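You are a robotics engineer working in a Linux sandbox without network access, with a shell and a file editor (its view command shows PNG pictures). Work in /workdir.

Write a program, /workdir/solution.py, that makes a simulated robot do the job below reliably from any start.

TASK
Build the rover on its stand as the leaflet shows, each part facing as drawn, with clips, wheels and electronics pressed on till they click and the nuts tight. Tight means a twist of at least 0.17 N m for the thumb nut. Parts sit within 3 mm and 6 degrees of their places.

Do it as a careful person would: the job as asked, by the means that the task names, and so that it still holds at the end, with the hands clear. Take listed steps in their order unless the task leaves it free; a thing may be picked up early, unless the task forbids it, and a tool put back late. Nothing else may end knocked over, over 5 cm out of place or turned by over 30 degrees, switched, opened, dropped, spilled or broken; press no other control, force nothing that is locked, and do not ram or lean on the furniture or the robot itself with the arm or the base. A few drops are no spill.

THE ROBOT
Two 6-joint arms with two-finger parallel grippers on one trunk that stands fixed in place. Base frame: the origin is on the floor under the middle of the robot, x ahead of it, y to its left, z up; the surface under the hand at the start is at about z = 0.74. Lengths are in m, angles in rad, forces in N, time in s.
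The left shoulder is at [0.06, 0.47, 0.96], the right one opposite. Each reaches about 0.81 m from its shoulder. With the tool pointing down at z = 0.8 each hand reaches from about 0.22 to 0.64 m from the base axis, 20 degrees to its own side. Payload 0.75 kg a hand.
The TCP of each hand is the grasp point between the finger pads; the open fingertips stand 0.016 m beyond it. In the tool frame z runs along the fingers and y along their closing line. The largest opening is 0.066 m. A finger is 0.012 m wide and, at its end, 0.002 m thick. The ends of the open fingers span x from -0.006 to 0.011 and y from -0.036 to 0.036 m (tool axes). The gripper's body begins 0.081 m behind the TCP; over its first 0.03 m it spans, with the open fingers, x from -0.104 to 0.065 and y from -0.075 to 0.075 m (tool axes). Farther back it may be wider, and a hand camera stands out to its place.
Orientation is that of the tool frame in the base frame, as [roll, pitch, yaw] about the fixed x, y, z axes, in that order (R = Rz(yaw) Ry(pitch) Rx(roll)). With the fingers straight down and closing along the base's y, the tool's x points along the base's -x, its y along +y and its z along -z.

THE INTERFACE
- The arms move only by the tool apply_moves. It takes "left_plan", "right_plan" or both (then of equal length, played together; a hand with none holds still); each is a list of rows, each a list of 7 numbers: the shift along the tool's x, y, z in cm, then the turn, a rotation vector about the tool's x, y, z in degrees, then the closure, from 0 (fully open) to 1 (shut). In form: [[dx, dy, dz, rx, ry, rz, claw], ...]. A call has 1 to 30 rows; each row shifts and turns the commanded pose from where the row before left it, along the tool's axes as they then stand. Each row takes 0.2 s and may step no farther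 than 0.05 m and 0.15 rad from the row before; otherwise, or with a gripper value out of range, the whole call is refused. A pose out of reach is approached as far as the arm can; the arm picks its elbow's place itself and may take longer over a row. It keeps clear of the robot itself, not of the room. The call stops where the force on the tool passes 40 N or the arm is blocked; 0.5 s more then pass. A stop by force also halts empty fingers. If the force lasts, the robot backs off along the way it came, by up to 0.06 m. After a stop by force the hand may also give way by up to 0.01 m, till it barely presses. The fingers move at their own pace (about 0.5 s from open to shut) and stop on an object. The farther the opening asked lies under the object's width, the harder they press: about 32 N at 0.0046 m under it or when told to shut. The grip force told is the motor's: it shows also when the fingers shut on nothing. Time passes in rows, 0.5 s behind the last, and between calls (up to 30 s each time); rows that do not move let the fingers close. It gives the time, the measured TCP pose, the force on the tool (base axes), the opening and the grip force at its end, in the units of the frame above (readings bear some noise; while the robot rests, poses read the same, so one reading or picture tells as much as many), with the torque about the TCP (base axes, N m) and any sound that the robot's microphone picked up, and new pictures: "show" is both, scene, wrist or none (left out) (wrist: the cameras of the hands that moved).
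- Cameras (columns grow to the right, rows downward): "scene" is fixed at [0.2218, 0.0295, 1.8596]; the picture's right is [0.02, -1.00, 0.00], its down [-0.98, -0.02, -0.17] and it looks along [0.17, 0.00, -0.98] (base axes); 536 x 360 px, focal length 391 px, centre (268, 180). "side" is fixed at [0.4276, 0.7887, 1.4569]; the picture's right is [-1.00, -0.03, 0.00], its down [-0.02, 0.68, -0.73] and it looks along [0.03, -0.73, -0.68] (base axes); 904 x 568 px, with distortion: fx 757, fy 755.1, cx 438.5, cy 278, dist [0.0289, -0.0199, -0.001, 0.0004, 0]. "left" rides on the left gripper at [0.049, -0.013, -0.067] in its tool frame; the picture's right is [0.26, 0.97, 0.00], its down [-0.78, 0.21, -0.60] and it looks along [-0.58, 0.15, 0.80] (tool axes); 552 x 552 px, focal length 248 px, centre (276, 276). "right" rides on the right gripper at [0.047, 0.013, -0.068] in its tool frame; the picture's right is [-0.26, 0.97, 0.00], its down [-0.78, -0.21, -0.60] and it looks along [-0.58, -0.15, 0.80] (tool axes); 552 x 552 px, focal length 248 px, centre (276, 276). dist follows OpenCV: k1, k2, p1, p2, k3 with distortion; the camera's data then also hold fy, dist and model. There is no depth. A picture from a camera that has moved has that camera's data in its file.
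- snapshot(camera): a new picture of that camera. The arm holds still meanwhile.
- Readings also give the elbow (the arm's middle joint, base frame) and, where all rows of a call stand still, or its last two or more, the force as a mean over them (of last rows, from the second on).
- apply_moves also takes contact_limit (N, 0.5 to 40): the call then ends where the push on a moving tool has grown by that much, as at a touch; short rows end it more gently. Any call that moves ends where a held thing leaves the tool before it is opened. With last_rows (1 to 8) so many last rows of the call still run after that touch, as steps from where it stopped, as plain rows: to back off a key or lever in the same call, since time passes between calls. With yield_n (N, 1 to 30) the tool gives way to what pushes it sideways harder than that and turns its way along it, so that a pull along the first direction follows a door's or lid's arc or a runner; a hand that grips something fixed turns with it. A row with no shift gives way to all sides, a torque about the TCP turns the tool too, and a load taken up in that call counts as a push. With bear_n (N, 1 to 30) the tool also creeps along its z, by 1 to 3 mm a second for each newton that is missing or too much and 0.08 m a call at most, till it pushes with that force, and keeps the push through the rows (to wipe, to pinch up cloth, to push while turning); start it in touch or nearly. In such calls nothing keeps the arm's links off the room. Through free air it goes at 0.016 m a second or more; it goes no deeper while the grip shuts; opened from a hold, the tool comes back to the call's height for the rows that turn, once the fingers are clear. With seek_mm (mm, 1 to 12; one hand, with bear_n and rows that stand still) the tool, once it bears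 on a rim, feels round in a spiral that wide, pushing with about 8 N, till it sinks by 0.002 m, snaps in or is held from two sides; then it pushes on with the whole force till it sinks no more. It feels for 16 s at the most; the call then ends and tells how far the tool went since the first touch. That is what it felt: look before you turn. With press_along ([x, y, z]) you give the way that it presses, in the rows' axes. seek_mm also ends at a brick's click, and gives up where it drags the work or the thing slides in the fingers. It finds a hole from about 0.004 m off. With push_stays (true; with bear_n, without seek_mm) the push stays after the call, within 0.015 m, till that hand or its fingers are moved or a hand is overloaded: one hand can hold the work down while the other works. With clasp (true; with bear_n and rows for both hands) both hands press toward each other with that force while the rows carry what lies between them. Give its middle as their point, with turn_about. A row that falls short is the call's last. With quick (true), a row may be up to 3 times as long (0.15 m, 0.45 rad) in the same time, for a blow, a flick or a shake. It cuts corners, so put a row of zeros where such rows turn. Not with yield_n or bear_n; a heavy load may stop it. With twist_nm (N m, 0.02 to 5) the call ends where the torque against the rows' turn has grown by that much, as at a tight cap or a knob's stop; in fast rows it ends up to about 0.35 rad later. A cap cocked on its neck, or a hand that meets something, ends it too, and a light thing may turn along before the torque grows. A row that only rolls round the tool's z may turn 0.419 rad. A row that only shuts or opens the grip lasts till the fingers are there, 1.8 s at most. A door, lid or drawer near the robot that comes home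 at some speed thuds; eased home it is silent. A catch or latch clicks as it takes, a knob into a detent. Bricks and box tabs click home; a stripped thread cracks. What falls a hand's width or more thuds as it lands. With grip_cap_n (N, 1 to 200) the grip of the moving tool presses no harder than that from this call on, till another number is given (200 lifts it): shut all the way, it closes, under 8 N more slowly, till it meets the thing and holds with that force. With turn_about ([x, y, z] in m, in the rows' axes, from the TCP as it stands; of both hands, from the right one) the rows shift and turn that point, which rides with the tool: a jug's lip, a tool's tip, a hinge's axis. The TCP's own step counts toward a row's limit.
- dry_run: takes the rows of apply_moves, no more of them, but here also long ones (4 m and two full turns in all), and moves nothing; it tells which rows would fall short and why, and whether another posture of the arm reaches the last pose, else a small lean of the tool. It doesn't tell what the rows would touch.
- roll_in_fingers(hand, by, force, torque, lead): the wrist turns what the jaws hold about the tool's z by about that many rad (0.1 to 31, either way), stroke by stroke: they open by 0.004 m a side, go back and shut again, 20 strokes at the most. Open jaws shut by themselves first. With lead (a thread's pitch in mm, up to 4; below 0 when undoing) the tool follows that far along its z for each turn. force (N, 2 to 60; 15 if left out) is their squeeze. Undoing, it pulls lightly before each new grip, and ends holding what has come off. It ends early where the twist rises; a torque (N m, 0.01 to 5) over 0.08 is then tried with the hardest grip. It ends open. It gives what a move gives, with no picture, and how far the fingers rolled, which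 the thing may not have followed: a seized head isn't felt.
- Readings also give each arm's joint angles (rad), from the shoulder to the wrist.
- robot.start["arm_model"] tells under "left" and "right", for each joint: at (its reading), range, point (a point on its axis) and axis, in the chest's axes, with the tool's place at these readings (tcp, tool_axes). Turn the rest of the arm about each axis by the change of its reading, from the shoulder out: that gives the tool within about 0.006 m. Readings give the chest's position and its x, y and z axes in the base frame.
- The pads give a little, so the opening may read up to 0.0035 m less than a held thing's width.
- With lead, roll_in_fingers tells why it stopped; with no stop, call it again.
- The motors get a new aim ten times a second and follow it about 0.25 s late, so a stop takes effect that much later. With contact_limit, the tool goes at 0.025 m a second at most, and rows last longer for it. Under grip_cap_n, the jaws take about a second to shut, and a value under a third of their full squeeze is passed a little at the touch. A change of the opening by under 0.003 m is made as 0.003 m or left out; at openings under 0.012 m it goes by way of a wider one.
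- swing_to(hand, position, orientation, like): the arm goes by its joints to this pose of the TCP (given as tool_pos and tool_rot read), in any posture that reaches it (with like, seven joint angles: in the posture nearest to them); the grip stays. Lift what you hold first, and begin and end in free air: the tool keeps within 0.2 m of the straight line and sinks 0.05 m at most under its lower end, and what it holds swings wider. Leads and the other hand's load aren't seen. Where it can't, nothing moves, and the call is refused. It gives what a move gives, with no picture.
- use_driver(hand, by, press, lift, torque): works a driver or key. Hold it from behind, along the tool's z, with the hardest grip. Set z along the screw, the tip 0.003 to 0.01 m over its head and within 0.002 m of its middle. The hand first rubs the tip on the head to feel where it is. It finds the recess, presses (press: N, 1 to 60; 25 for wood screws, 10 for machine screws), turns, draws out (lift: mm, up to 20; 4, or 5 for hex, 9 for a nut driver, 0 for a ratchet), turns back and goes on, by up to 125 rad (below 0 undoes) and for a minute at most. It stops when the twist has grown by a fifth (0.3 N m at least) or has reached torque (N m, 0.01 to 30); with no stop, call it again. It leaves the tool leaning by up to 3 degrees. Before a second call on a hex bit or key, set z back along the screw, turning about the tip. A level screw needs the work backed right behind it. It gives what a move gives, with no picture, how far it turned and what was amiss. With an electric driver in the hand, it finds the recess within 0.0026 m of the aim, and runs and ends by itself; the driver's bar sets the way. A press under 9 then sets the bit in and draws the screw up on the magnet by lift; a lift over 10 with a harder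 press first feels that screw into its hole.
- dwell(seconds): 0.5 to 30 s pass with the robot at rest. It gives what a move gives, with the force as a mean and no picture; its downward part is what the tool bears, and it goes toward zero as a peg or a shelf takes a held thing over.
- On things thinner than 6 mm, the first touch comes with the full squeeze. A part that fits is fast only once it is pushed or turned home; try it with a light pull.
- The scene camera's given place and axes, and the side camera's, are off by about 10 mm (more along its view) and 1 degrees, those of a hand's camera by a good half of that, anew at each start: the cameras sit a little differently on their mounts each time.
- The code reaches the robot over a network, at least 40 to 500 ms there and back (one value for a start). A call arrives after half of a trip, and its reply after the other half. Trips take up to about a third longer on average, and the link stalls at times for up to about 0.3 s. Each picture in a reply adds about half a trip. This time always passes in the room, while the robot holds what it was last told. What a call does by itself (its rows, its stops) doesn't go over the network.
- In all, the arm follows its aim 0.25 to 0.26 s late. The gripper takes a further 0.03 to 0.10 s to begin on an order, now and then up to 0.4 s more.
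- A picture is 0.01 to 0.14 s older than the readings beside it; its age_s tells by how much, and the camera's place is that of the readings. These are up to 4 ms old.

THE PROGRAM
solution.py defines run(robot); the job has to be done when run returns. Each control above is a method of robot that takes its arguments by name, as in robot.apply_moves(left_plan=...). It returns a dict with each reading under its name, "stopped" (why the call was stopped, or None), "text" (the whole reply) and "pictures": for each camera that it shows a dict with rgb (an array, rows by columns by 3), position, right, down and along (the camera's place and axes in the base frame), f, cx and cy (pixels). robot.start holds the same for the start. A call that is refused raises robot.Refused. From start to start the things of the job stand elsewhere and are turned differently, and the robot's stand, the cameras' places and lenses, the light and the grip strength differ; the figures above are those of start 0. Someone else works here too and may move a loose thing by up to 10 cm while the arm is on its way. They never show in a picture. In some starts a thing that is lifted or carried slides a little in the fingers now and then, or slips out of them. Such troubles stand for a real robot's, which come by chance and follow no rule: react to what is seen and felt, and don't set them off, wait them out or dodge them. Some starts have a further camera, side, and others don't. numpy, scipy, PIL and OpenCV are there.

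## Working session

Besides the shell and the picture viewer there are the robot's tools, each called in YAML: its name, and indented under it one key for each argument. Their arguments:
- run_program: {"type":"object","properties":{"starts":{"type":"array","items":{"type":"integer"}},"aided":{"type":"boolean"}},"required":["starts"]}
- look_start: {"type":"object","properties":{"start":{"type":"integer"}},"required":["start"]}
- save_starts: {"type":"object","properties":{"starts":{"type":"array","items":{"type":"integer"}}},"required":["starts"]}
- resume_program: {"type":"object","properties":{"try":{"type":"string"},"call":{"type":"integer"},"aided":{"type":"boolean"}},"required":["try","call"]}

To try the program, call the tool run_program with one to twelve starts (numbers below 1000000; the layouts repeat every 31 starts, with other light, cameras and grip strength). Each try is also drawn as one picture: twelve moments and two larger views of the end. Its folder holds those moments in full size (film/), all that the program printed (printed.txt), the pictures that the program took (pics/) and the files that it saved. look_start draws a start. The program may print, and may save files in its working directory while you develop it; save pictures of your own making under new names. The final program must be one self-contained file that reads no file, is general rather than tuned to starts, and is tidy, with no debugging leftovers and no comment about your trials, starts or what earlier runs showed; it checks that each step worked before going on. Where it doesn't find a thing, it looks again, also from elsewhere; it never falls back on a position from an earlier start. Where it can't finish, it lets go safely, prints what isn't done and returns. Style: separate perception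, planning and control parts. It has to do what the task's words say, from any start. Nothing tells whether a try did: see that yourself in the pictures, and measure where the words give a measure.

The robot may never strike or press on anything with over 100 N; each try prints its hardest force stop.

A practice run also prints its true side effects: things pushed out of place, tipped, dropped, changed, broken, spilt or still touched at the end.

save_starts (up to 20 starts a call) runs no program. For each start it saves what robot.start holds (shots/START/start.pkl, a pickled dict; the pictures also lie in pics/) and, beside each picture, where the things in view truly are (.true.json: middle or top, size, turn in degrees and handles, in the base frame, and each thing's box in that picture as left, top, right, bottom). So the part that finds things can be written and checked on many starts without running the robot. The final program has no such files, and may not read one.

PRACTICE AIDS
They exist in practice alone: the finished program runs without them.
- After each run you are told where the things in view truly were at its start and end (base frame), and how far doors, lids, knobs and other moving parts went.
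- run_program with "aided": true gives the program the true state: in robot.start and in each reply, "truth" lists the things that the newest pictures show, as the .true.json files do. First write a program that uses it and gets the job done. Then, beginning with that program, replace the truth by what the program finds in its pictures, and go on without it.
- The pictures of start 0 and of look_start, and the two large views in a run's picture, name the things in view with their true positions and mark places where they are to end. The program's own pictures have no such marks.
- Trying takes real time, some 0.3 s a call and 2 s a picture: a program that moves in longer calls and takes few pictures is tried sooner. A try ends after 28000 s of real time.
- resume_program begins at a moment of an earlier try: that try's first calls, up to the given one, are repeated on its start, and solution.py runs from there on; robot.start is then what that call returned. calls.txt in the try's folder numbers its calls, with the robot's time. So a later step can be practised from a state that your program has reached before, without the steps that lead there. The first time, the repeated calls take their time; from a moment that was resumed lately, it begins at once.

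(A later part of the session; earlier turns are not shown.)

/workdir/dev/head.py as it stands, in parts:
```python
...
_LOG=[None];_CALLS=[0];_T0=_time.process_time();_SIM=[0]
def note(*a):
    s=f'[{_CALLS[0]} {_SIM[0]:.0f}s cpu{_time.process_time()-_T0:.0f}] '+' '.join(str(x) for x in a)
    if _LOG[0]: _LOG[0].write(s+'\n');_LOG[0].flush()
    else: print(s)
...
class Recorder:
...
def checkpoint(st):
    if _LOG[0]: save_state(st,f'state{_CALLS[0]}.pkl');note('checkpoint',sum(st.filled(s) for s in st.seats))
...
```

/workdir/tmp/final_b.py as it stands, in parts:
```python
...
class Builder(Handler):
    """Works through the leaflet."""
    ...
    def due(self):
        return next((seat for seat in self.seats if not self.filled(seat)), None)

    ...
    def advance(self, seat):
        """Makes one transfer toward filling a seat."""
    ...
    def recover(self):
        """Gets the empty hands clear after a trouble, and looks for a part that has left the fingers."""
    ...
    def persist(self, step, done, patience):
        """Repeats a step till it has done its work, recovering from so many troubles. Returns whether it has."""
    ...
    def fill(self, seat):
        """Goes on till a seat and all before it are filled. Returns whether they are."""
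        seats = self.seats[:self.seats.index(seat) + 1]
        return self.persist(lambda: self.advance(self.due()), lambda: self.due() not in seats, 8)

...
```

View /workdir/runs/058_start648/film.png

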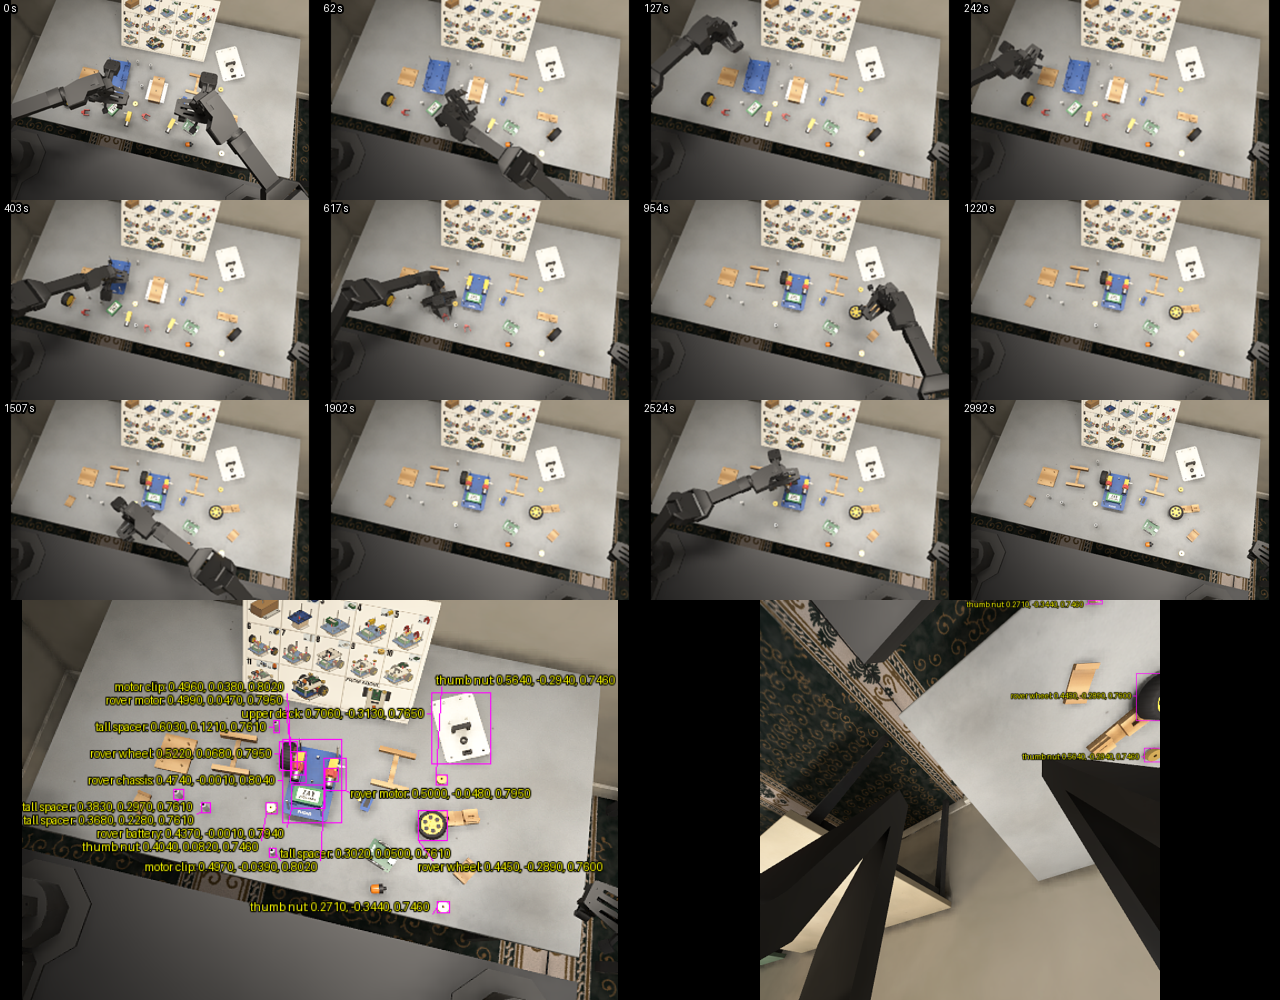

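```bash
cd /workdir; ls tmp/*leaf* runs/00[0-9]*/*leaf* 2>/dev/null | head; ls runs/008_start23 | head -20; ls runs/00[1-7]* -d
```

```text
calls.txt
film
film.png
log.pkl
printed.txt
solution.py
runs/002_start1
runs/004_start0
runs/005_start23
runs/006_start23
runs/007_start23
runs/007_start4
runs/007_start9
```

```bash
cd /workdir; ls runs/058_start645/pics | tail -8; ls runs/058_start645/film; python3 - <<'E'
import cv2,glob,json,numpy as np
print(cv2.imread(sorted(glob.glob('runs/058_start645/film/*'))[-1]).shape)
tiles=[]
for s in [645,646,647,649,650,651,652,653,654,655,656]:
    fs=sorted([f for f in glob.glob(f'runs/058_start{s}/pics/*.png') if 'left' in f or 'right' in f],key=lambda f:int(f.split('/')[-1].split('_')[0]))
    im=cv2.imread(fs[-1]); im=cv2.resize(im[0:460,46:506],(400,400),interpolation=cv2.INTER_AREA)
    cv2.putText(im,f'{s} {fs[-1].split("/")[-1]}',(5,20),0,0.6,(0,255,255),2); tiles.append(im)
tiles.append(np.zeros_like(tiles[0]))
cv2.imwrite('tmp/end58.png',np.vstack([np.hstack(tiles[i:i+4]) for i in (0,4,8)]))
E
```

```text
987_left.json
987_left.png
989_left.json
989_left.png
992_left.json
992_left.png
993_left.json
993_left.png
00_0s.png
01_54s.png
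02_115s.png
03_230s.png
04_359s.png
05_554s.png
06_854s.png
07_1051s.png
08_1296s.png
09_1601s.png
10_1976s.png
11_2432s.png
(400, 640, 3)
```

View /workdir/tmp/end58.png

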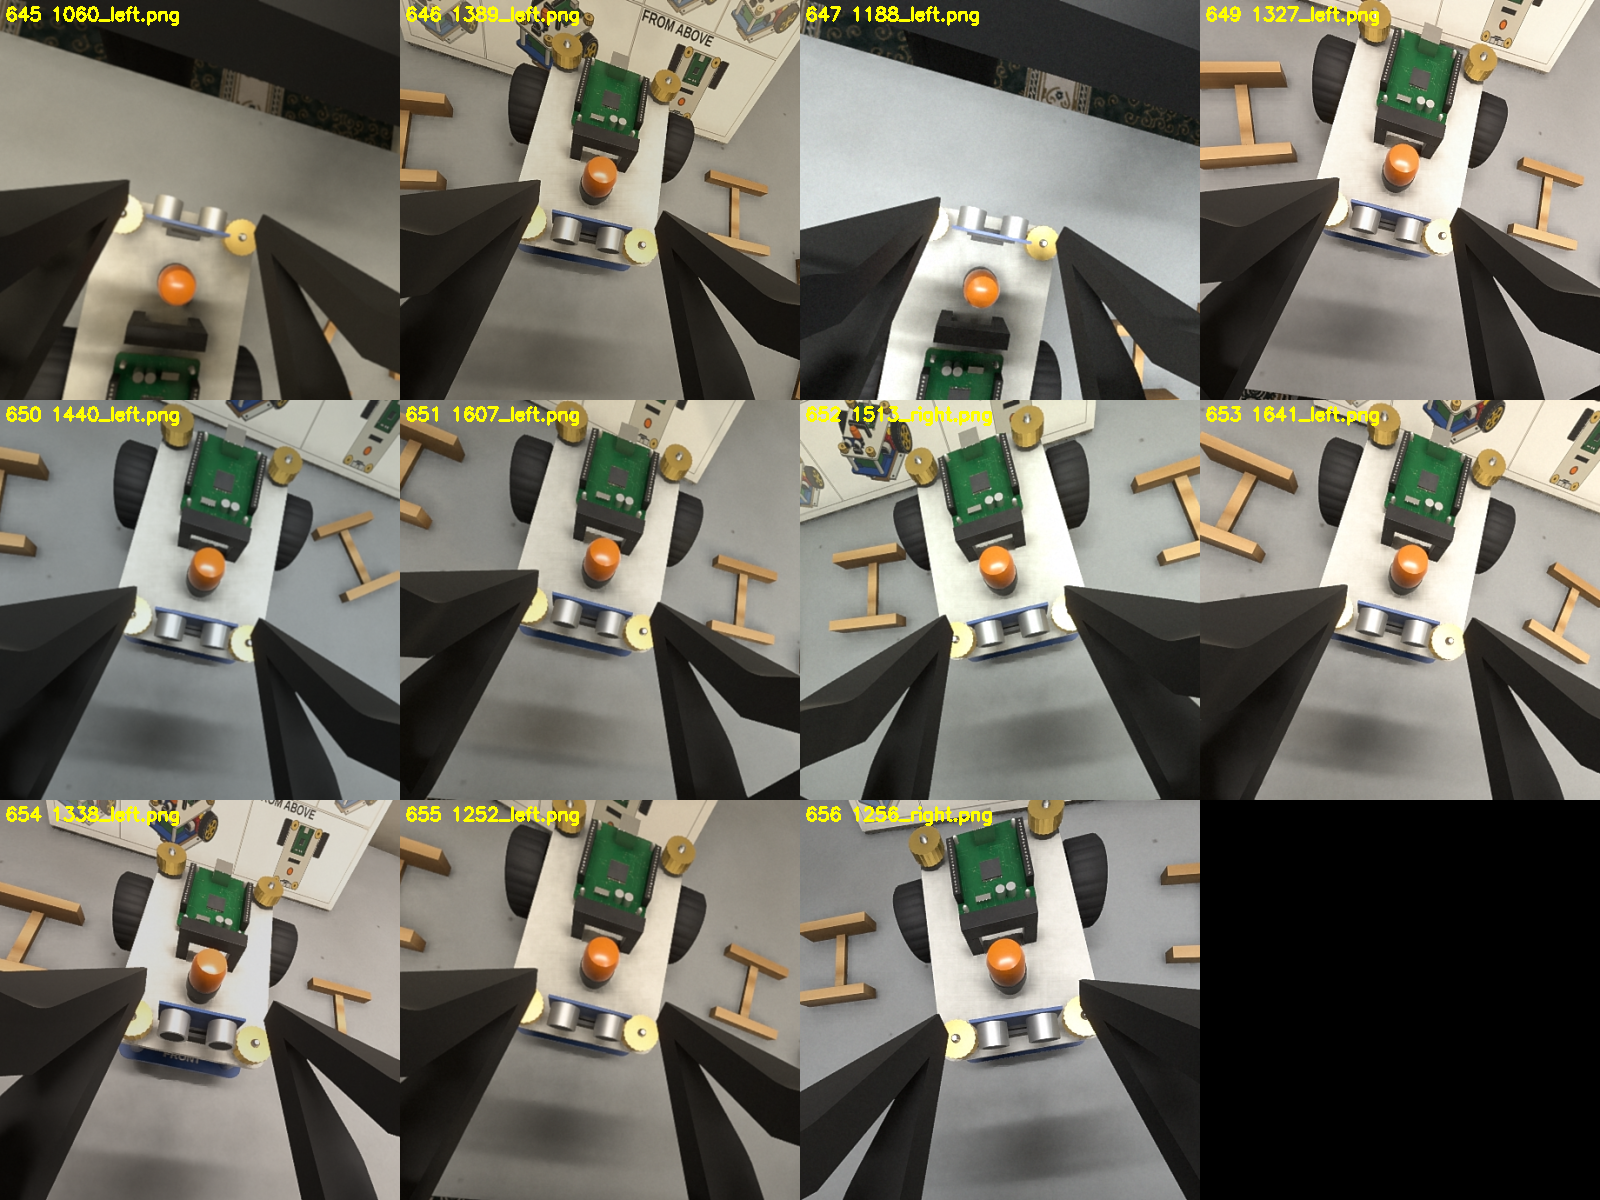

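```bash
cd /workdir; cat src/e_finder.py | sed -n 60,260p; grep -n "class Part" -A45 src/d_map.py
```

```text
    return quality


def spoked_side(wheel, picture):
    """Above 0 if a picture shows the wheel's dark cut-outs on its +x side, or none on the other one; 1 is a clear sight."""
    a, votes = np.arange(48) * np.pi / 24, 0.0
    for side in SIDES:
        ring = apply(wheel.T, along("x", 15.8 * np.cos(a), 15.8 * np.sin(a), 12.8 * side))
        to_eye, uv = picture.T[:3, 3] - ring.mean(0), picture.project(ring)
        facing = side * wheel.T[:3, 0] @ unit(to_eye)
        if facing > 0.25 and picture.shows(uv).all():
            colours = picture.sample(uv[None])[0]
            yellow = colours[:, :2].mean(1) - colours[:, 2]
            ripple = abs(yellow @ np.exp(6j * a)) / (np.abs(yellow).sum() + 0.1)
            votes += side * min(facing / 0.4, 1) * np.clip(ripple / 0.1 - 1.2, -1, 1) * (np.percentile(yellow, 65) > 0.12)
            note("spoked side", side, round(facing, 2), round(ripple, 2), round(np.percentile(yellow, 65), 2), round(votes, 2))  #D
    return votes


def lying_spacer(pictures, spot):
    """How clearly pictures show a spacer lying near a place, by the bright streak along its top, and that part."""
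    offsets, best = np.indices((101, 101)).T - 50, (-np.inf, None)
    points = spot + np.dstack([offsets, np.full((101, 101), TABLE_Z + 11.5)])
    shown = np.array([picture.shows(picture.project(points)) for picture in pictures])
    levels = np.array([np.log(picture.sample(picture.project(points)).min(-1) + 0.1) for picture in pictures])
    level = ((levels * shown).sum(0) / (shown.sum(0) + 1e-6)).astype(np.float32)
    for yaw in range(0, 180, 3):
        turned = cv2.warpAffine(level, cv2.getRotationMatrix2D((50, 50), yaw, 1), (101, 101), borderMode=cv2.BORDER_REPLICATE)
        strip = cv2.blur(turned, (9, 3))
        streak = strip - np.maximum(np.roll(strip, 6, 0), np.roll(strip, -6, 0))
        inside = np.array([np.roll(streak, shift, 1) for shift in (-16, -8, 0, 8, 16)])
        beyond = np.maximum(np.roll(streak, 27, 1), np.roll(streak, -27, 1))
        score = ((inside.min(0) + inside.mean(0)) / 2 - np.maximum(beyond, 0))[36:65, 36:65]
        if score.max() > best[0]:
            v, u = np.unravel_index(score.argmax(), score.shape)
            best = (score.max(), pose(spot, rot(yaw * DEG * EZ)) @ pose((u - 14, v - 14, TABLE_Z + 6), rot(np.pi / 2 * EY)))
    return best[0], Part(SPACER, best[1])


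class Finder:
    """Finds loose parts in a set of wrist pictures: patches of colour suggest places, models confirm them.

    A floor is the height over the table of what a part lies on; a spot is a place's x and y with its floor.
    """

    def __init__(self, world, pictures):
        self.world, self.pictures = world, pictures
        self.masks = {picture: self.classify(picture) for picture in pictures}

    @staticmethod
    def classify(picture):
        """A bit for each material that a pixel may show. Metal: all that stands out; hole: small, enclosed dark spots."""
        colours = picture.levels / picture.SCALE
        likely = likeness(colours, picture.glare) > 0.35
        likely[..., MATERIAL["black"]] &= on_table(picture.on_level(np.indices(picture.size).T, TABLE_Z))
        level = np.clip(colours.min(-1) * 128, 0, 255).astype(np.uint8)
        around = cv2.medianBlur(level, 25).astype(np.float32)
        odd = (np.abs(level - around) > 0.11 * around + 2).astype(np.uint8)
        likely[..., MATERIAL["metal"]] = cv2.morphologyEx(odd, cv2.MORPH_CLOSE, np.ones((5, 5), np.uint8))
        grey, rims = colours.mean(-1), []
        for a in np.arange(12) * np.pi / 6:
            spoke = cv2.line(np.zeros((13, 13), np.uint8), (6, 6), (round(6 + 6 * np.cos(a)), round(6 + 6 * np.sin(a))), 1)
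            rims.append(cv2.dilate(grey, spoke))
        rim = np.min(rims, axis=0)
        likely[..., MATERIAL["hole"]] = (grey < 0.8 * rim) & (rim > 0.7)
        return (likely @ (1 << np.arange(len(MATERIALS)))).astype(np.uint16)

    def shown(self, picture, *materials):
        return self.masks[picture] & sum(1 << MATERIAL[material] for material in materials) > 0

    def unexplained(self, picture, material, floor):
        """The pixels that show a material where the map has nothing or, on the rover, nothing of that look."""
        parts = [part for part in self.world.parts if material in ("wood", "metal") or part.kind not in HOLDERS + [STAND]]
        free = (picture.hidden | picture.cover(parts, 2, [material] if floor else MATERIALS)) == 0
        if floor and material == "metal":
            coloured = picture.cover(parts, 0, HUES) > picture.cover(parts, 2, ["white", "black"])
            return free & coloured & ~self.shown(picture, "blue", "green", "red", "yellow")
        if floor and material == "brass":
            free &= ~self.shown(picture, "white")
        return free & self.shown(picture, material)

    def seeds(self, kind, floors):
        """Spots where several pictures show a patch that could be of this kind, the likeliest first."""
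        seeds, stand = [], self.world.of(STAND)[0]
        for floor, (material, least, most, height) in itertools.product(floors, kind.clues):
            spots = np.vstack([blobs(picture, self.unexplained(picture, material, floor), floor + height, least, most)
                               for picture in self.pictures])
            spots = spots[(np.abs(apply(inv(stand.T), spots)[:, :2]) < (75, 100)).all(1) | (floor == 0)]
            radius, worth = (7, 2) if material == "hole" else (8 + 0.4 * kind.shape.radius, 1)
            while len(spots):
                near = np.linalg.norm(spots[:, None] - spots, axis=-1) < radius
                group = near[near.sum(1).argmax()]
                seeds.append((1 + worth * (int(group.sum()) - 1), np.r_[np.median(spots[group, :2], axis=0), floor]))
                spots = spots[~group]
        return sorted(seeds, key=lambda seed: -seed[0])

    def best_views(self, part, count):
        """The pictures that show a part largest and least hidden."""
        worth = []
        for picture in self.pictures:
            seen, eye = picture.share_seen(part), picture.T[:3, 3]
            if seen > 0.3:
                points = apply(part.T, part.shape.points[::len(part.shape.points) // 12])
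                hits = cast([other for other in self.world.parts if other is not part], eye, unit(points - eye))[0]
                seen *= (hits > np.linalg.norm(points - eye, axis=1)).mean()
                worth.append((seen ** 2 / norm(part.middle() - eye), picture))
        worth.sort(key=lambda entry: -entry[0])
        return [picture for value, picture in worth[:count] if value > 0.25 * worth[0][0]]

    def trial(self, kind, T, views, reach, most, leaning=False):
        """The quality and the part that come of fitting a pose to some views, keeping its lean or not."""
        part = Part(kind, T)
        tie = Tie(part, 5, 15 * DEG) if leaning else self.tie(part)
        fit = Fit([(view, part) for view in views], [tie], self.world.parts).run(reach, most)
        return self.rating(fit, part) - 0.07 * leaning, part

    def guesses(self, kind, spot, views, tumbled):
        """The few poses near a place that suit the views best."""
        poses = [pose(spot) @ T for T in kind.stances(tumbled) if kind is not SPACER or abs(T[2, 2]) > 0.5]
        guesses = []
        for picture in views[:2]:
            ranked = match_poses(picture, kind.shape, poses, 8 + 0.22 * kind.shape.radius, self.world.parts)
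            for _, T in distinct(kind, ranked, 4):
                quality, part = self.trial(kind, T, views[:3], 12 if kind is DECK else 5, 130, tumbled)
                guesses.append((quality, part.T))
        return [T for _, T in distinct(kind, sorted(guesses, key=lambda entry: -entry[0]), 3)]

    def examine(self, kind, spot):
        """The quality and the part that best explain a place."""
        views = self.best_views(Part(kind, pose(spot) @ kind.stances()[0]), 5)
        guesses = self.guesses(kind, spot, views, False)
        results = [(0.0, None)] + [self.trial(kind, T, views, 3, 400) for T in guesses]
        best = max(entry[0] for entry in results)
        if kind in KIT and 0.15 < best < (0.65 if spot[2] else 0.45):
            results += [self.trial(kind, T, views, 9, 400, True) for T in guesses]
        if kind in self.world.astray and kind is not SPACER and best < 0.6:
            results += [self.trial(kind, T, views, 6, 400, True) for T in self.guesses(kind, spot, views, True)]
        if kind is SPACER and views:
            streak, part = lying_spacer(views, spot)
            fit = Fit([(view, part) for view in views], [Tie(part, (1, 1, 0.3), (0.01, 0.01, 0.02))], self.world.parts).run(3, 400)
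            results.append((self.rating(fit, part) + streak - 0.15, part))
        note("examine", kind.name, spot, len(views), np.array([r[0] for r in results[1:]]))  #D
        return max(results, key=lambda entry: entry[0])

    @staticmethod
    def tie(part):
        if part.kind is DECK:
            return Tie(part, (5, 5, 6), (5 * DEG, 5 * DEG, 0.1))
        return Tie(part, (4, 4, 2 if part.kind is SPACER else 0.7), (0.7 * DEG, 0.7 * DEG, 0.15))

    @staticmethod
    def rating(fit, part):
        quality, length = fit.quality(part)
        return quality * length / (length + 40)

    def behind_leaflet(self, part):
        """Whether what seems to be a part can only be a drawing."""
        x, y, z = apply(inv(self.world.of(LEAFLET)[0].T), part.middle())
        return abs(y) < 210 and x > z * np.tan(LEAFLET_LEAN) - 4

    def find(self, kind, count, floors=(0,)):
        """Adds up to so many parts of a kind to the map."""
        found, seeds = [], self.seeds(kind, floors)
        for support, spot in seeds[:count + (2 if kind in HOLDERS else int(900 / kind.shape.radius))]:
            sure = [entry for entry in found if entry[0] > 0.5]
            if len(sure) >= count and (kind not in (BATTERY, BOARD) or support < 0.5 * sure[0][1]):
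                break
            if not spot[2] and any(norm((part.middle() - spot)[:2]) < 0.8 * kind.shape.radius for _, _, part in found):
                continue
            quality, part = self.examine(kind, spot)
            if quality > 0.4 and not self.behind_leaflet(part) and self.world.admits(part):
                found.append((quality, support, part))
        added = []
        for quality, _, part in sorted(found, key=lambda entry: -entry[0]):
            if len(added) < count and self.world.admits(part):
                note("found", kind.name, round(quality, 2), part.middle())  #D
                added.append(part)
                self.world.add(part)
        return added

    def tighten(self, parts=None, reach=4):
        """Lets all pictures correct the map and the calibrations."""
        self.world.sightings = [s for s in self.world.sightings if not any(s.reading is p.reading for p in self.pictures)]
        for picture in self.pictures:
            picture.place()
            self.world.register(picture, reach, parts, reach / 3)
        self.world.adjust()
        for picture in self.pictures:
            picture.place()


def distinct(kind, ranked, count):
    """The first few ranked poses that differ from each other."""
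    chosen = []
    for score, T in ranked:
        misses = [gap(kind.nearest(T, other), other) for _, other in chosen]
        if all(norm(miss[:3]) > 4 or norm(miss[3:]) > 25 * DEG for miss in misses):
            chosen.append((score, T))
        if len(chosen) == count:
            break
    return chosen
102:class Part(Thing):
103-    """A thing of a known kind. seat: where it sits on the rover; levels: poses that tell its height and lean there."""
104-
105-    def __init__(self, kind, T, seat=None, levels=None):
106-        super().__init__(kind.shape, T)
107-        self.kind, self.body, self.seat, self.levels = kind, kind.body, seat, levels
108-        self.absences, self.fast, self.checked, self.turned = 0, False, False, 0.0
109-
110-    def middle(self):
111-        return apply(self.T, self.shape.centre)
112-
113-    def loose(self):
114-        return self.kind in KIT and self.seat is None
115-
116-    def solid(self):
117-        return Thing(self.body, self.T, self)
118-
119-
120-class Load(Part):
121-    """A part in a hand. Its poses are in the tool's frame; the anchor is where it was when last it moved there.
122-
123-    refused: it is not to be fitted in this grip; guided: it runs on a post, which would mislead a fit to its outline.
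124-    """
125-
126-    def __init__(self, kind, T, grip, width):
127-        """grip: the tool's pose in the part's frame with the pinched faces flat between the fingers."""
128-        super().__init__(kind, T)
129-        self.anchor, self.pinch, self.across, self.width = self.T, apply(grip, PAD), grip[:3, 1], width
130-        self.refused = self.guided = False
131-
132-    def settle(self, picture, others):
133-        """Takes its pose from a picture in which the fingers have just shut on it where it lay."""
134-        tool = picture.T @ inv(picture.calibration.mount())
135-        centred = pose((0, -apply(self.T, self.pinch)[1], 0)) @ self.T
136-        results = []
137-        for T in (centred, spin(self.squaring(), PAD) @ centred):
138-            thing = Thing(self.shape, tool @ T)
139-            ties = [Tie(thing, (1.5, 1.5, 0.4), np.array([1, 1, 4]) * DEG, at=pose(apply(tool, PAD)))]
140-            results.append((Fit([(picture, thing)], ties, others).run(8, 500).quality(thing)[0], inv(tool) @ thing.T))
141-        _, T = max(results, key=lambda entry: entry[0])
142-        note("settle", round(_, 2), gap(self.T, T) * [1, 1, 1, 57, 57, 57], "pinch at", apply(T, self.pinch))  #D
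143-        self.T = self.anchor = T
144-
145-    def squaring(self):
146-        """The turn by which the fingers bring the pinched faces flat against themselves."""
147-        return rotvec(turn_onto(self.T[:3, :3] @ self.across, EY))
```

```bash
cd /workdir; awk '$2>880 && $2<1330' runs/058_start648/calls.txt | awk '{printf "%s:%s ", $1,$2}' | cut -c1-2500; echo; ls runs/058_start648/pics/*.png | xargs -n1 basename | sort -n | tr '\n' ' ' | tr -d 'png.' | sed 's/_riht/r/g; s/_left/l/g' | cut -c600-3000; cat runs/058_start648/pics/$(ls runs/058_start648/pics | grep json | sort -n | sed -n 250p); grep -n "def search_around" -A28 src/h_job.py; grep -n "def moved" -B1 -A12 src/d_map.py;  grep -n "def add" -A12 src/d_map.py; grep -n "def observe" -A40 src/d_map.py
```

```text
346:904.8 347:909.4 348:913.4 349:918.1 350:923.0 351:928.1 352:940.2 353:943.2 354:945.2 355:947.3 356:949.5 357:951.3 358:953.6 359:955.8 360:958.2 361:960.5 362:962.7 363:964.5 364:968.1 365:972.3 366:975.8 367:978.8 368:981.9 369:984.3 370:986.1 371:988.3 372:990.6 373:993.0 374:995.2 375:997.5 376:999.3 377:1032.9 378:1037.7 379:1039.7 380:1042.3 381:1046.2 382:1048.4 383:1050.4 384:1052.5 385:1054.5 386:1056.8 387:1058.8 388:1060.8 389:1062.8 390:1065.1 391:1068.1 392:1070.1 393:1072.2 394:1074.0 395:1078.2 396:1082.4 397:1084.5 398:1088.7 399:1090.8 400:1092.8 401:1094.8 402:1096.8 403:1099.1 404:1101.1 405:1103.2 406:1105.2 407:1107.4 408:1109.4 409:1111.5 410:1113.5 411:1145.3 412:1149.5 413:1153.4 414:1159.6 415:1162.0 416:1165.2 417:1171.6 418:1177.6 419:1179.2 420:1182.5 421:1187.7 422:1191.6 423:1194.0 424:1219.8 425:1224.4 426:1228.5 427:1233.1 428:1238.1 429:1243.1 430:1254.8 431:1257.8 432:1261.2 433:1263.4 434:1266.0 435:1267.8 436:1270.0 437:1272.4 438:1275.1 439:1277.3 440:1280.3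 441:1283.4 442:1287.4 443:1291.8 444:1295.2 445:1299.2 446:1301.5 447:1303.9 448:1305.7 449:1307.9 450:1310.4 451:1313.2 452:1315.5 453:1318.5 454:1321.5 

l 216l 217l 222l 223l 224l 226l 229l 232l 236r 237r 241r 242r 243r 246r 249r 252r 255l 256l 261l 262l 263l 268l 270l 271l 276l 277l 278l 280l 283l 284l 285l 286l 287l 292l 297r 298r 302r 303r 304r 310r 312r 313r 317r 318r 319r 321r 324r 325r 327r 328r 334r 337l 338l 342l 343l 345l 347l 350l 351l 352l 355l 358l 361l 369l 372r 373r 377r 378r 380r 389r 390r 391r 392r 395l 396l 398r 399r 400r 401r 402r 403r 404r 405r 406r 408r 409r 410r 411r 412r 414l 415l 416l 417l 418l 419l 420l 421l 422l 423l 424l 425l 428r 429r 430r 431r 432r 433r 434r 435r 436r 437r 438r 439r 440r 441r 442r 443r 445l 446l 447l 448l 450l 451l 452l 453l 454l 455l 456l 457l 458l 459l 460l 461l 463r 466l 467l 471r 472r 473r 474r 475r 478l 479l 481r 482r 483r 484r 485r 486r 487r 488r 489r 490r 491r 492r 493r 494r 497l 498l 499l 500l 501l 502l 503l 504l 505l 506l 507l 508l 511r 512r 513r 514r 515r 516r 517r 518r 519r 520r 521r 522r 523r 524r 525r 526r 528l 529l 530l 531l 532l 533l 534l 535l 536l 537l 538l 539l 541l 542l 543l 545r 546r 549l 551l 553r 555r 556r 557r 559l 560l 562r 563r 564r 565r 566r 568r 569r 570r 571r 572r 573r 574r 575r 576r 578l 579l 580l 581l 582l 583l 584l 585l 586l 587l 588l 589l 592r 593r 594r 595r 596r 597r 598r 599r 600r 601r 602r 603r 604r 605r 606r 607r 609l 610l 611l 612l 613l 614l 615l 616l 617l 618l 619l 620l 621l 622l 623l 624l 627r 628r 629r 630r 631r 632r 633r 634r 635r 636r 637r 638r 639r 640r 641r 642r 644l 645l 646l 647l 648l 649l 650l 651l 652l 653l 654l 655l 656l 657l 658l 659l 662r 663r 664r 665r 666r 668l 671l 673r 674r 675r 676r 679l 680l 682r 683r 684r 685r 686r 687r 688r 689r 690r 691r 692r 693r 694r 695r 697l 698l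 699l 700l 701l 702l 703l 704l 705l 706l 707l 708l 711r 712r 713r 714r 715r 716r 717r 718r 719r 720r 721r 722r 723r 724r 725r 726r 728l 729l 730l 731l 732l 733l 734l 735l 736l 737l 738l 739l 740l 741l 742l 744r 746r 749l 754r 755r 756r 757r 758r 760l 761l 763r 764r 765r 766r 767r 768r 769r 770r 771r 773r 774r 775r 776r 777r 779l 780l 781l 782l 783l 784l 785l 786l 787l 788l 789l 790l 792r 793r 794r 795r 796r 797r 798r 799r 800r 801r 802r 803r 804r 805r 806r 807r 809l 810l 811l 813l 814l 815l 816l 817l 818l 819l 820l 821l 822l 823l 824l 825l 827r 828r 829r 830r 831r 832r 833r 834r 835r 836r 837r 838r 839r 840r 841r 842r 844l 845l 846l 847l 848l 849l 850l 851l 852l 853l 854l 855l 857l 858l 859l 860l 862r 863r 864r 865r 866r 868l 872r 873r 874r 875r
{"position": [0.2287, 0.5112, 0.9217], "right": [-0.7194, 0.6945, -0.011], "down": [0.4667, 0.4948, 0.733], "along": [0.5145, 0.5222, -0.6801], "f": 248.0, "cx": 276.0, "cy": 276.0, "age_s": 0.048}140:    def search_around(self, spot, doubted=None):
141-        """Looks around a place from several sides, and enters what is missing from the map there.
142-
143-        A doubted part stays on the map only if two of the pictures show it.
144-        """
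145-        arm, target = self.nearest_arm(spot), np.array([*spot[:2], TABLE_Z])
146-        outward = unit((target - arm.chain.shoulder) * [1, 1, 0])
147-        shifts = [70 * rot(a * DEG * EZ) @ outward for a in (0, 120, 240)]
148-        pictures = [self.view(arm, target + shift, 225, unit(0.45 * outward - shift / 200 - EZ)) for shift in shifts]
149-        finder = Finder(self.world, [picture for picture in pictures + [self.view(arm, target, 180)] if picture])
150-        finder.tighten()
151-        readings = [sighting.reading for sighting in self.world.sightings if sighting.part is doubted]
152-        if doubted and sum(picture.reading is reading for picture in finder.pictures for reading in readings) < 2:
153-            self.world.lose(doubted)
154-        for kind, count in self.missing().items():
155-            finder.find(kind, count)
156-        finder.tighten()
157-
158-    def check_sides(self, wheel):
159-        """Looks at a wheel's sides till it is clear which one has the spokes."""
160-        near, votes = self.nearest_arm(wheel.middle()), 0.0
161-        axle = wheel.T[:3, 0] * [1, 1, 0]
162-        sides = sorted((k * axle for k in SIDES), key=lambda side: side @ (near.chain.shoulder - wheel.middle()))
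163-        for arm, side in itertools.product(sorted(self.arms, key=lambda arm: arm is not near), sides):
164-            picture = abs(votes) < 0.9 and self.view(arm, wheel.middle(), 180, unit(side - EZ))
165-            if picture and self.world.observe(picture, wheel, True).get(wheel, 0) > 0.4:
166-                votes += spoked_side(wheel, picture)
167-        if votes < 0:
168-            self.world.moved(wheel, wheel.T @ spin(np.pi * EZ))
231-
232:    def moved(self, part, T):
233-        """Gives a part a new pose; its earlier sightings stay with the old one."""
234-        ghost = copy.copy(part)
235-        for sighting in self.sightings:
236-            sighting.part = ghost if sighting.part is part else sighting.part
237-        part.T, part.absences = T, 0
238-
239-    def obstacles(self, without=None, clutter=True):
240-        return [part.solid() for part in self.parts if part is not without] + self.clutter * clutter
241-
242-    def rover(self):
243-        """The stand and what is built on it, as obstacles."""
244-        return [part.solid() for part in self.parts if part.seat or part.kind is STAND]
208:    def add(self, part):
209-        """Enters a part that was found. The table reaches at least that far; a cradle under it will stay, but none is in it."""
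210-        self.parts.append(part)
211-        self.clutter[1:] = [cradle for cradle in self.clutter[1:] if clearance(cradle, part.solid()) > -4]
212-        self.table = np.vstack([self.table, part.middle()])
213-        footing = pose((*part.T[:2, 3], TABLE_Z), rot(np.arctan2(part.T[1, 0], part.T[0, 0]) * EZ))
214-        if part.kind.cradle and abs(part.T[2, 3] - part.kind.perches[0][2, 3]) < 2.5:
215-            self.clutter.append(Thing(part.kind.cradle, footing))
216-        if part.kind is DECK and not self.around_deck:
217-            self.around_deck.append(Thing(Shape([(slab(100, 130, 60, (0, 15)), "wood")], 8), footing))
218-
219-    def unsafe(self):
220-        """Where nothing should be put down: around the rover, and where the deck's rest may lie hidden."""
272:    def observe(self, picture, focus, thorough):
273-        """Corrects the arm's pose by a picture, going mainly by one part; if thorough, also the whole map."""
274-        qualities = self.register(picture)
275-        if thorough:
276-            self.adjust(1)
277-        sightings = [sighting for sighting in self.sightings if sighting.reading is picture.reading]
278-        if qualities.get(focus, 0) <= 0.4:
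279-            sightings += [sighting for sighting in self.sightings if sighting.part is focus and sighting.repeated_by(picture, 0.25)]
280-        doubt = np.diag(np.repeat([0.5, 0.5 * DEG], 3) ** 2)
281-        picture.calibration.localise(picture.reading, [
282-            (-slope[:, :6], weights if part is focus else soften(weights, doubt), miss)
283-            for part, slope, weights, miss in self.terms(sightings, 6.0)])
284-        picture.place()
285-        note("observe", " ".join(f"{'*' * (s.part is focus)}{s.part.kind.name[:5]}:{qualities.get(s.part, 0):.2f}({s.miss[0]:.1f},{s.miss[1]:.1f},{s.miss[2]:.1f})" for s in sightings), "low", [(p.kind.name[:5], round(q, 2)) for p, q in qualities.items() if q <= 0.4], "local", picture.calibration.local * 1000)  #D
286-        return qualities
287-
288-    def tipped(self, picture):
289-        """Whether a picture shows the chassis tipped over an edge of the stand."""
290-        chassis, outlines = self.of(CHASSIS)[0], []
291-        others = [part for part in self.parts if part is not chassis]
292-        for T in [np.eye(4)] + [spin(angle * DEG * axis, edge) for edge, axis in STAND_EDGES for angle in (4, 8, 13)]:
293-            trial = Thing(chassis.shape, chassis.T @ T)
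294-            outlines += Fit([(picture, trial)], [Tie(trial, 1.5, 2 * DEG)], others).run(5, 400).outlines
295-        best = max(outlines, key=lambda outline: outline.support().sum())
296-        note("tipped", round(angle_between(best.thing.T[:3, 2], chassis.T[:3, 2]) / DEG, 1), round(best.quality(), 2))  #D
297-        return best.quality() > 0.3 and angle_between(best.thing.T[:3, 2], chassis.T[:3, 2]) > 1.8 * DEG
298-
299-    def adjust(self, rounds=3):
300-        """Finds the calibrations and the parts' poses that agree best with all sightings."""
301-        parts = list(dict.fromkeys(sighting.part for sighting in self.sightings))
302-        first = 18 * len(self.calibrations)
303-        slots = {part: first + 6 * k + np.arange(6) for k, part in enumerate(parts)}
304-        for turn in range(rounds):
305-            leniency = 4.0 * 3 ** (rounds - 1 - turn)
306-            information, pull = np.zeros((first + 6 * len(parts),) * 2), np.zeros(first + 6 * len(parts))
307-            for number, calibration in enumerate(self.calibrations):
308-                own = 18 * number + np.arange(18)
309-                information[np.ix_(own, own)] += calibration.prior
310-                pull[own] -= calibration.prior @ calibration.values
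311-                sightings = [sighting for sighting in self.sightings if sighting.calibration is calibration]
312-                for part, slope, weights, miss in self.terms(sightings, leniency):
```

```bash
cd /workdir; python3 - <<'E'
import cv2,numpy as np
names='372r 373r 377r 378r 380r 389r 390r 391r 392r 399r 400r 402r 463r 471r 473r 474r 475r 545r 546r 553r'.split()
tiles=[]
for n in names:
    im=cv2.imread(f'runs/058_start648/pics/{n[:3]}_right.png'); im=cv2.resize(im,(300,300),interpolation=cv2.INTER_AREA)
    cv2.putText(im,n,(5,20),0,0.7,(0,255,255),2); tiles.append(im)
cv2.imwrite('tmp/w648.png',np.vstack([np.hstack(tiles[i:i+5]) for i in (0,5,10,15)]))
E
```

```text
(no output)
```

View /workdir/tmp/w648.png

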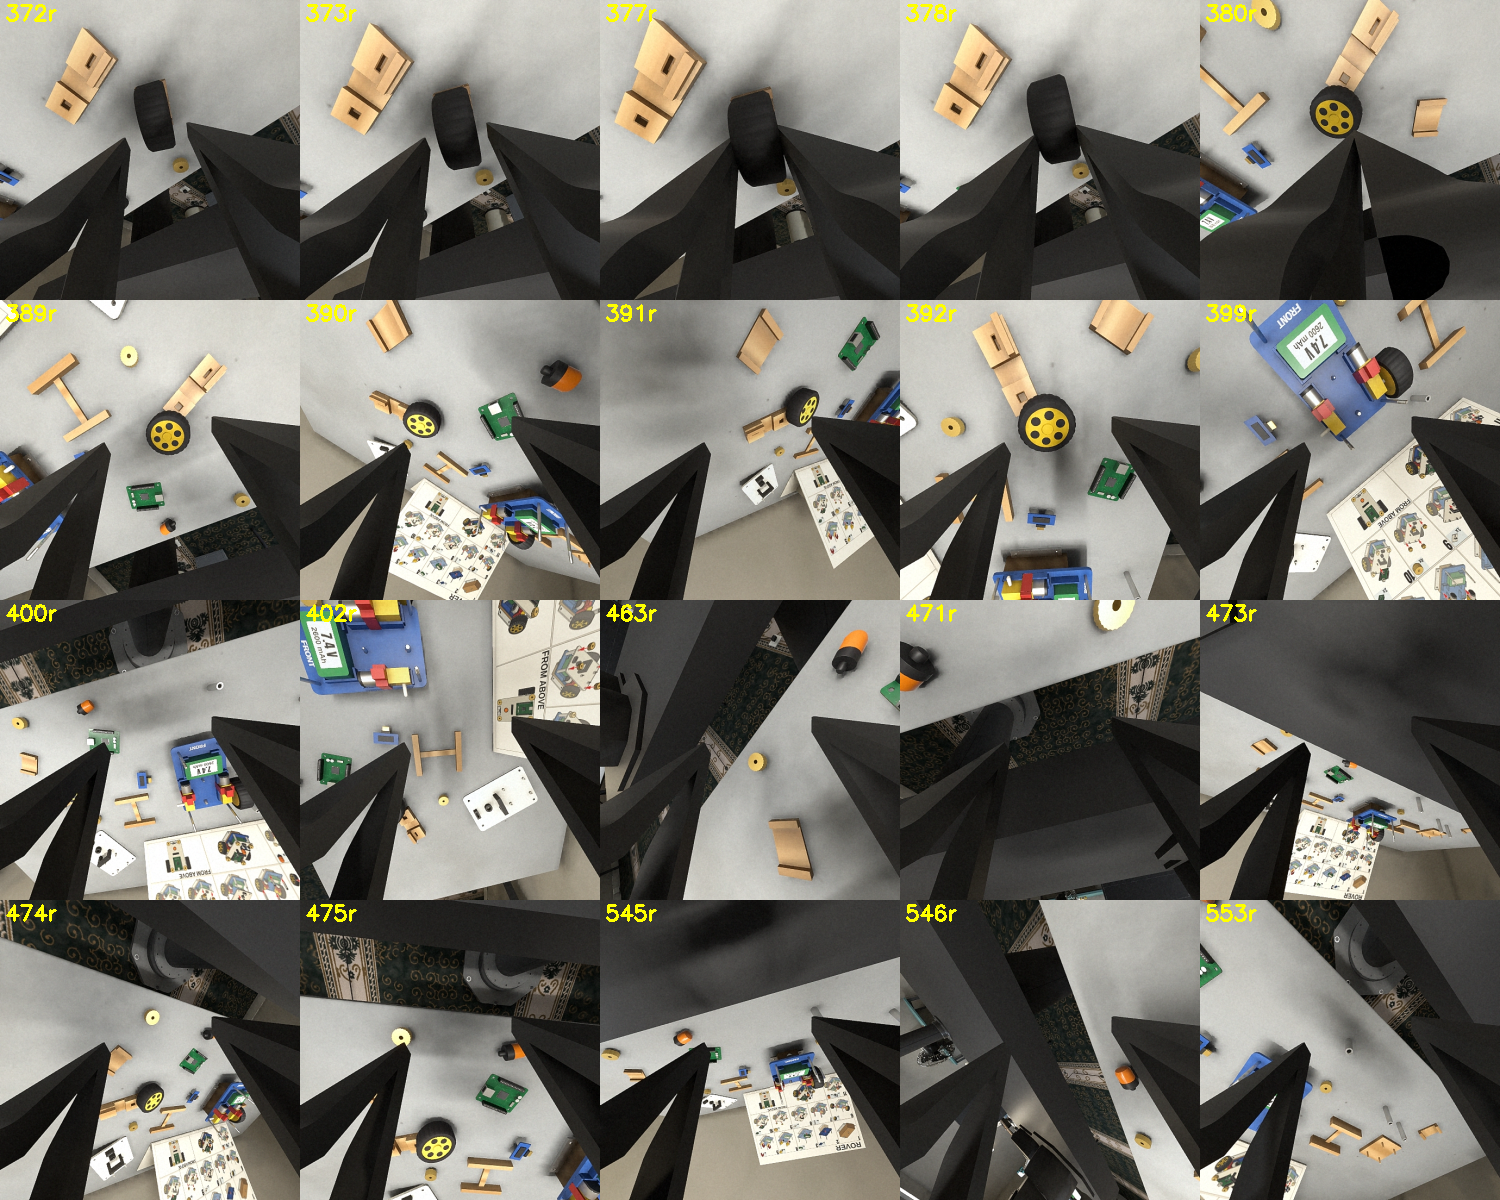

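```bash
cd /workdir
cat dev/t_plain.py; cat > tmp/t648.py <<'E'

def run(robot):
    _LOG[0]=open('log.txt','w');robot=Recorder(robot)
    st=Builder(robot)
    try:
        st.persist(st.prepare, lambda: st.prepared, 3)
        for seat in st.seats[:7]: st.fill(seat)
        st.persist(lambda: st.advance(st.due()), lambda: st.due() not in st.seats[:8], 1)
        st.recover(); checkpoint(st)
    except Exception: note(_tb.format_exc());print('FAILED')
E
./build.sh tmp/t648.py; grep -n "def admits" -A16 src/d_map.py; grep -n "def stances" -B2 -A16 src/b_models.py; grep -n "def take_stock" -A26 src/h_job.py
```

```text
def run(robot):
    _LOG[0]=open('log.txt','w');robot=Recorder(robot)
    st=Builder(robot)
    try: st.work();checkpoint(st)
    except Exception: note(_tb.format_exc());print('FAILED')
227:    def admits(self, part):
228-        """Whether a part that seems to be found is not one that is known already, and has room where it lies."""
229-        known = any(norm(other.middle() - part.middle()) < 8 for other in self.of(part.kind))
230-        return not known and Room(self.obstacles(clutter=False)).around(part.solid()) > -3
231-
232-    def moved(self, part, T):
233-        """Gives a part a new pose; its earlier sightings stay with the old one."""
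234-        ghost = copy.copy(part)
235-        for sighting in self.sightings:
236-            sighting.part = ghost if sighting.part is part else sighting.part
237-        part.T, part.absences = T, 0
238-
239-    def obstacles(self, without=None, clutter=True):
240-        return [part.solid() for part in self.parts if part is not without] + self.clutter * clutter
241-
242-    def rover(self):
243-        """The stand and what is built on it, as obstacles."""
167-        return [spin(2 * np.pi * k / count * EZ) @ T for k in range(1 if upright else count)]
168-
169:    def stances(self, tumbled=False):
170-        """The poses, over the base's origin, in which it is usually found; or the odd and propped ones after a fall."""
171-        count, levels = int(np.clip(self.shape.radius * 0.7, 18, 60)), self.perches[:1] + self.usual_rests
172-        if tumbled:
173-            props = [spin(min(0.48, 22 / self.shape.radius) * k * axis, TABLE_Z * EZ) for k in SIDES for axis in (EX, EY)]
174-            levels = self.rests[len(self.usual_rests):] + [self.grounded(prop @ rest) for prop in props for rest in self.rests[:3]]
175-        return [T for level in levels for T in self.headings(level, count)]
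176-
177-    def nearest(self, T, wanted):
178-        """Of all poses that look just like T, the one turned most like another."""
179-        poses = [T @ flip for flip in self.flips]
180-        if self.axle is not None:
181-            poses = [pose(P[:3, 3], turn_onto(wanted[:3, :3] @ self.axle, P[:3, :3] @ self.axle) @ wanted[:3, :3])
182-                     for P in poses]
183-        return max(poses, key=lambda P: (P[:3, :3] * wanted[:3, :3]).sum())
184-
185-    def settled(self, T, levels=None):
119:    def take_stock(self, needed, rounds=(0, 1, 2)):
120-        """Looks over the table till all parts of the needed kinds are on the map."""
121-        for round_number in rounds:
122-            if not set(needed) & set(self.missing()) or self.surveys >= self.MOST_SURVEYS:
123-                return
124-            finder = Finder(self.world, self.survey(round_number))
125-            finder.tighten(reach=6)
126-            for kind, count in self.missing().items():
127-                if finder.find(kind, count) and kind in (CHASSIS, DECK, MOTOR):
128-                    finder.tighten()
129-            finder.tighten()
130-
131-    def nearest_arm(self, point):
132-        return min(self.arms, key=lambda arm: norm(point - arm.chain.shoulder) + 500 * bool(arm.held))
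133-
134-    def revisit(self, part):
135-        """Brings a hand's camera over a part and returns that arm."""
136-        arm, part.absences = self.nearest_arm(part.middle()), 0
137-        self.view(arm, part.middle(), 100 + 1.5 * part.shape.radius)
138-        return arm
139-
140-    def search_around(self, spot, doubted=None):
141-        """Looks around a place from several sides, and enters what is missing from the map there.
142-
143-        A doubted part stays on the map only if two of the pictures show it.
144-        """
145-        arm, target = self.nearest_arm(spot), np.array([*spot[:2], TABLE_Z])
```

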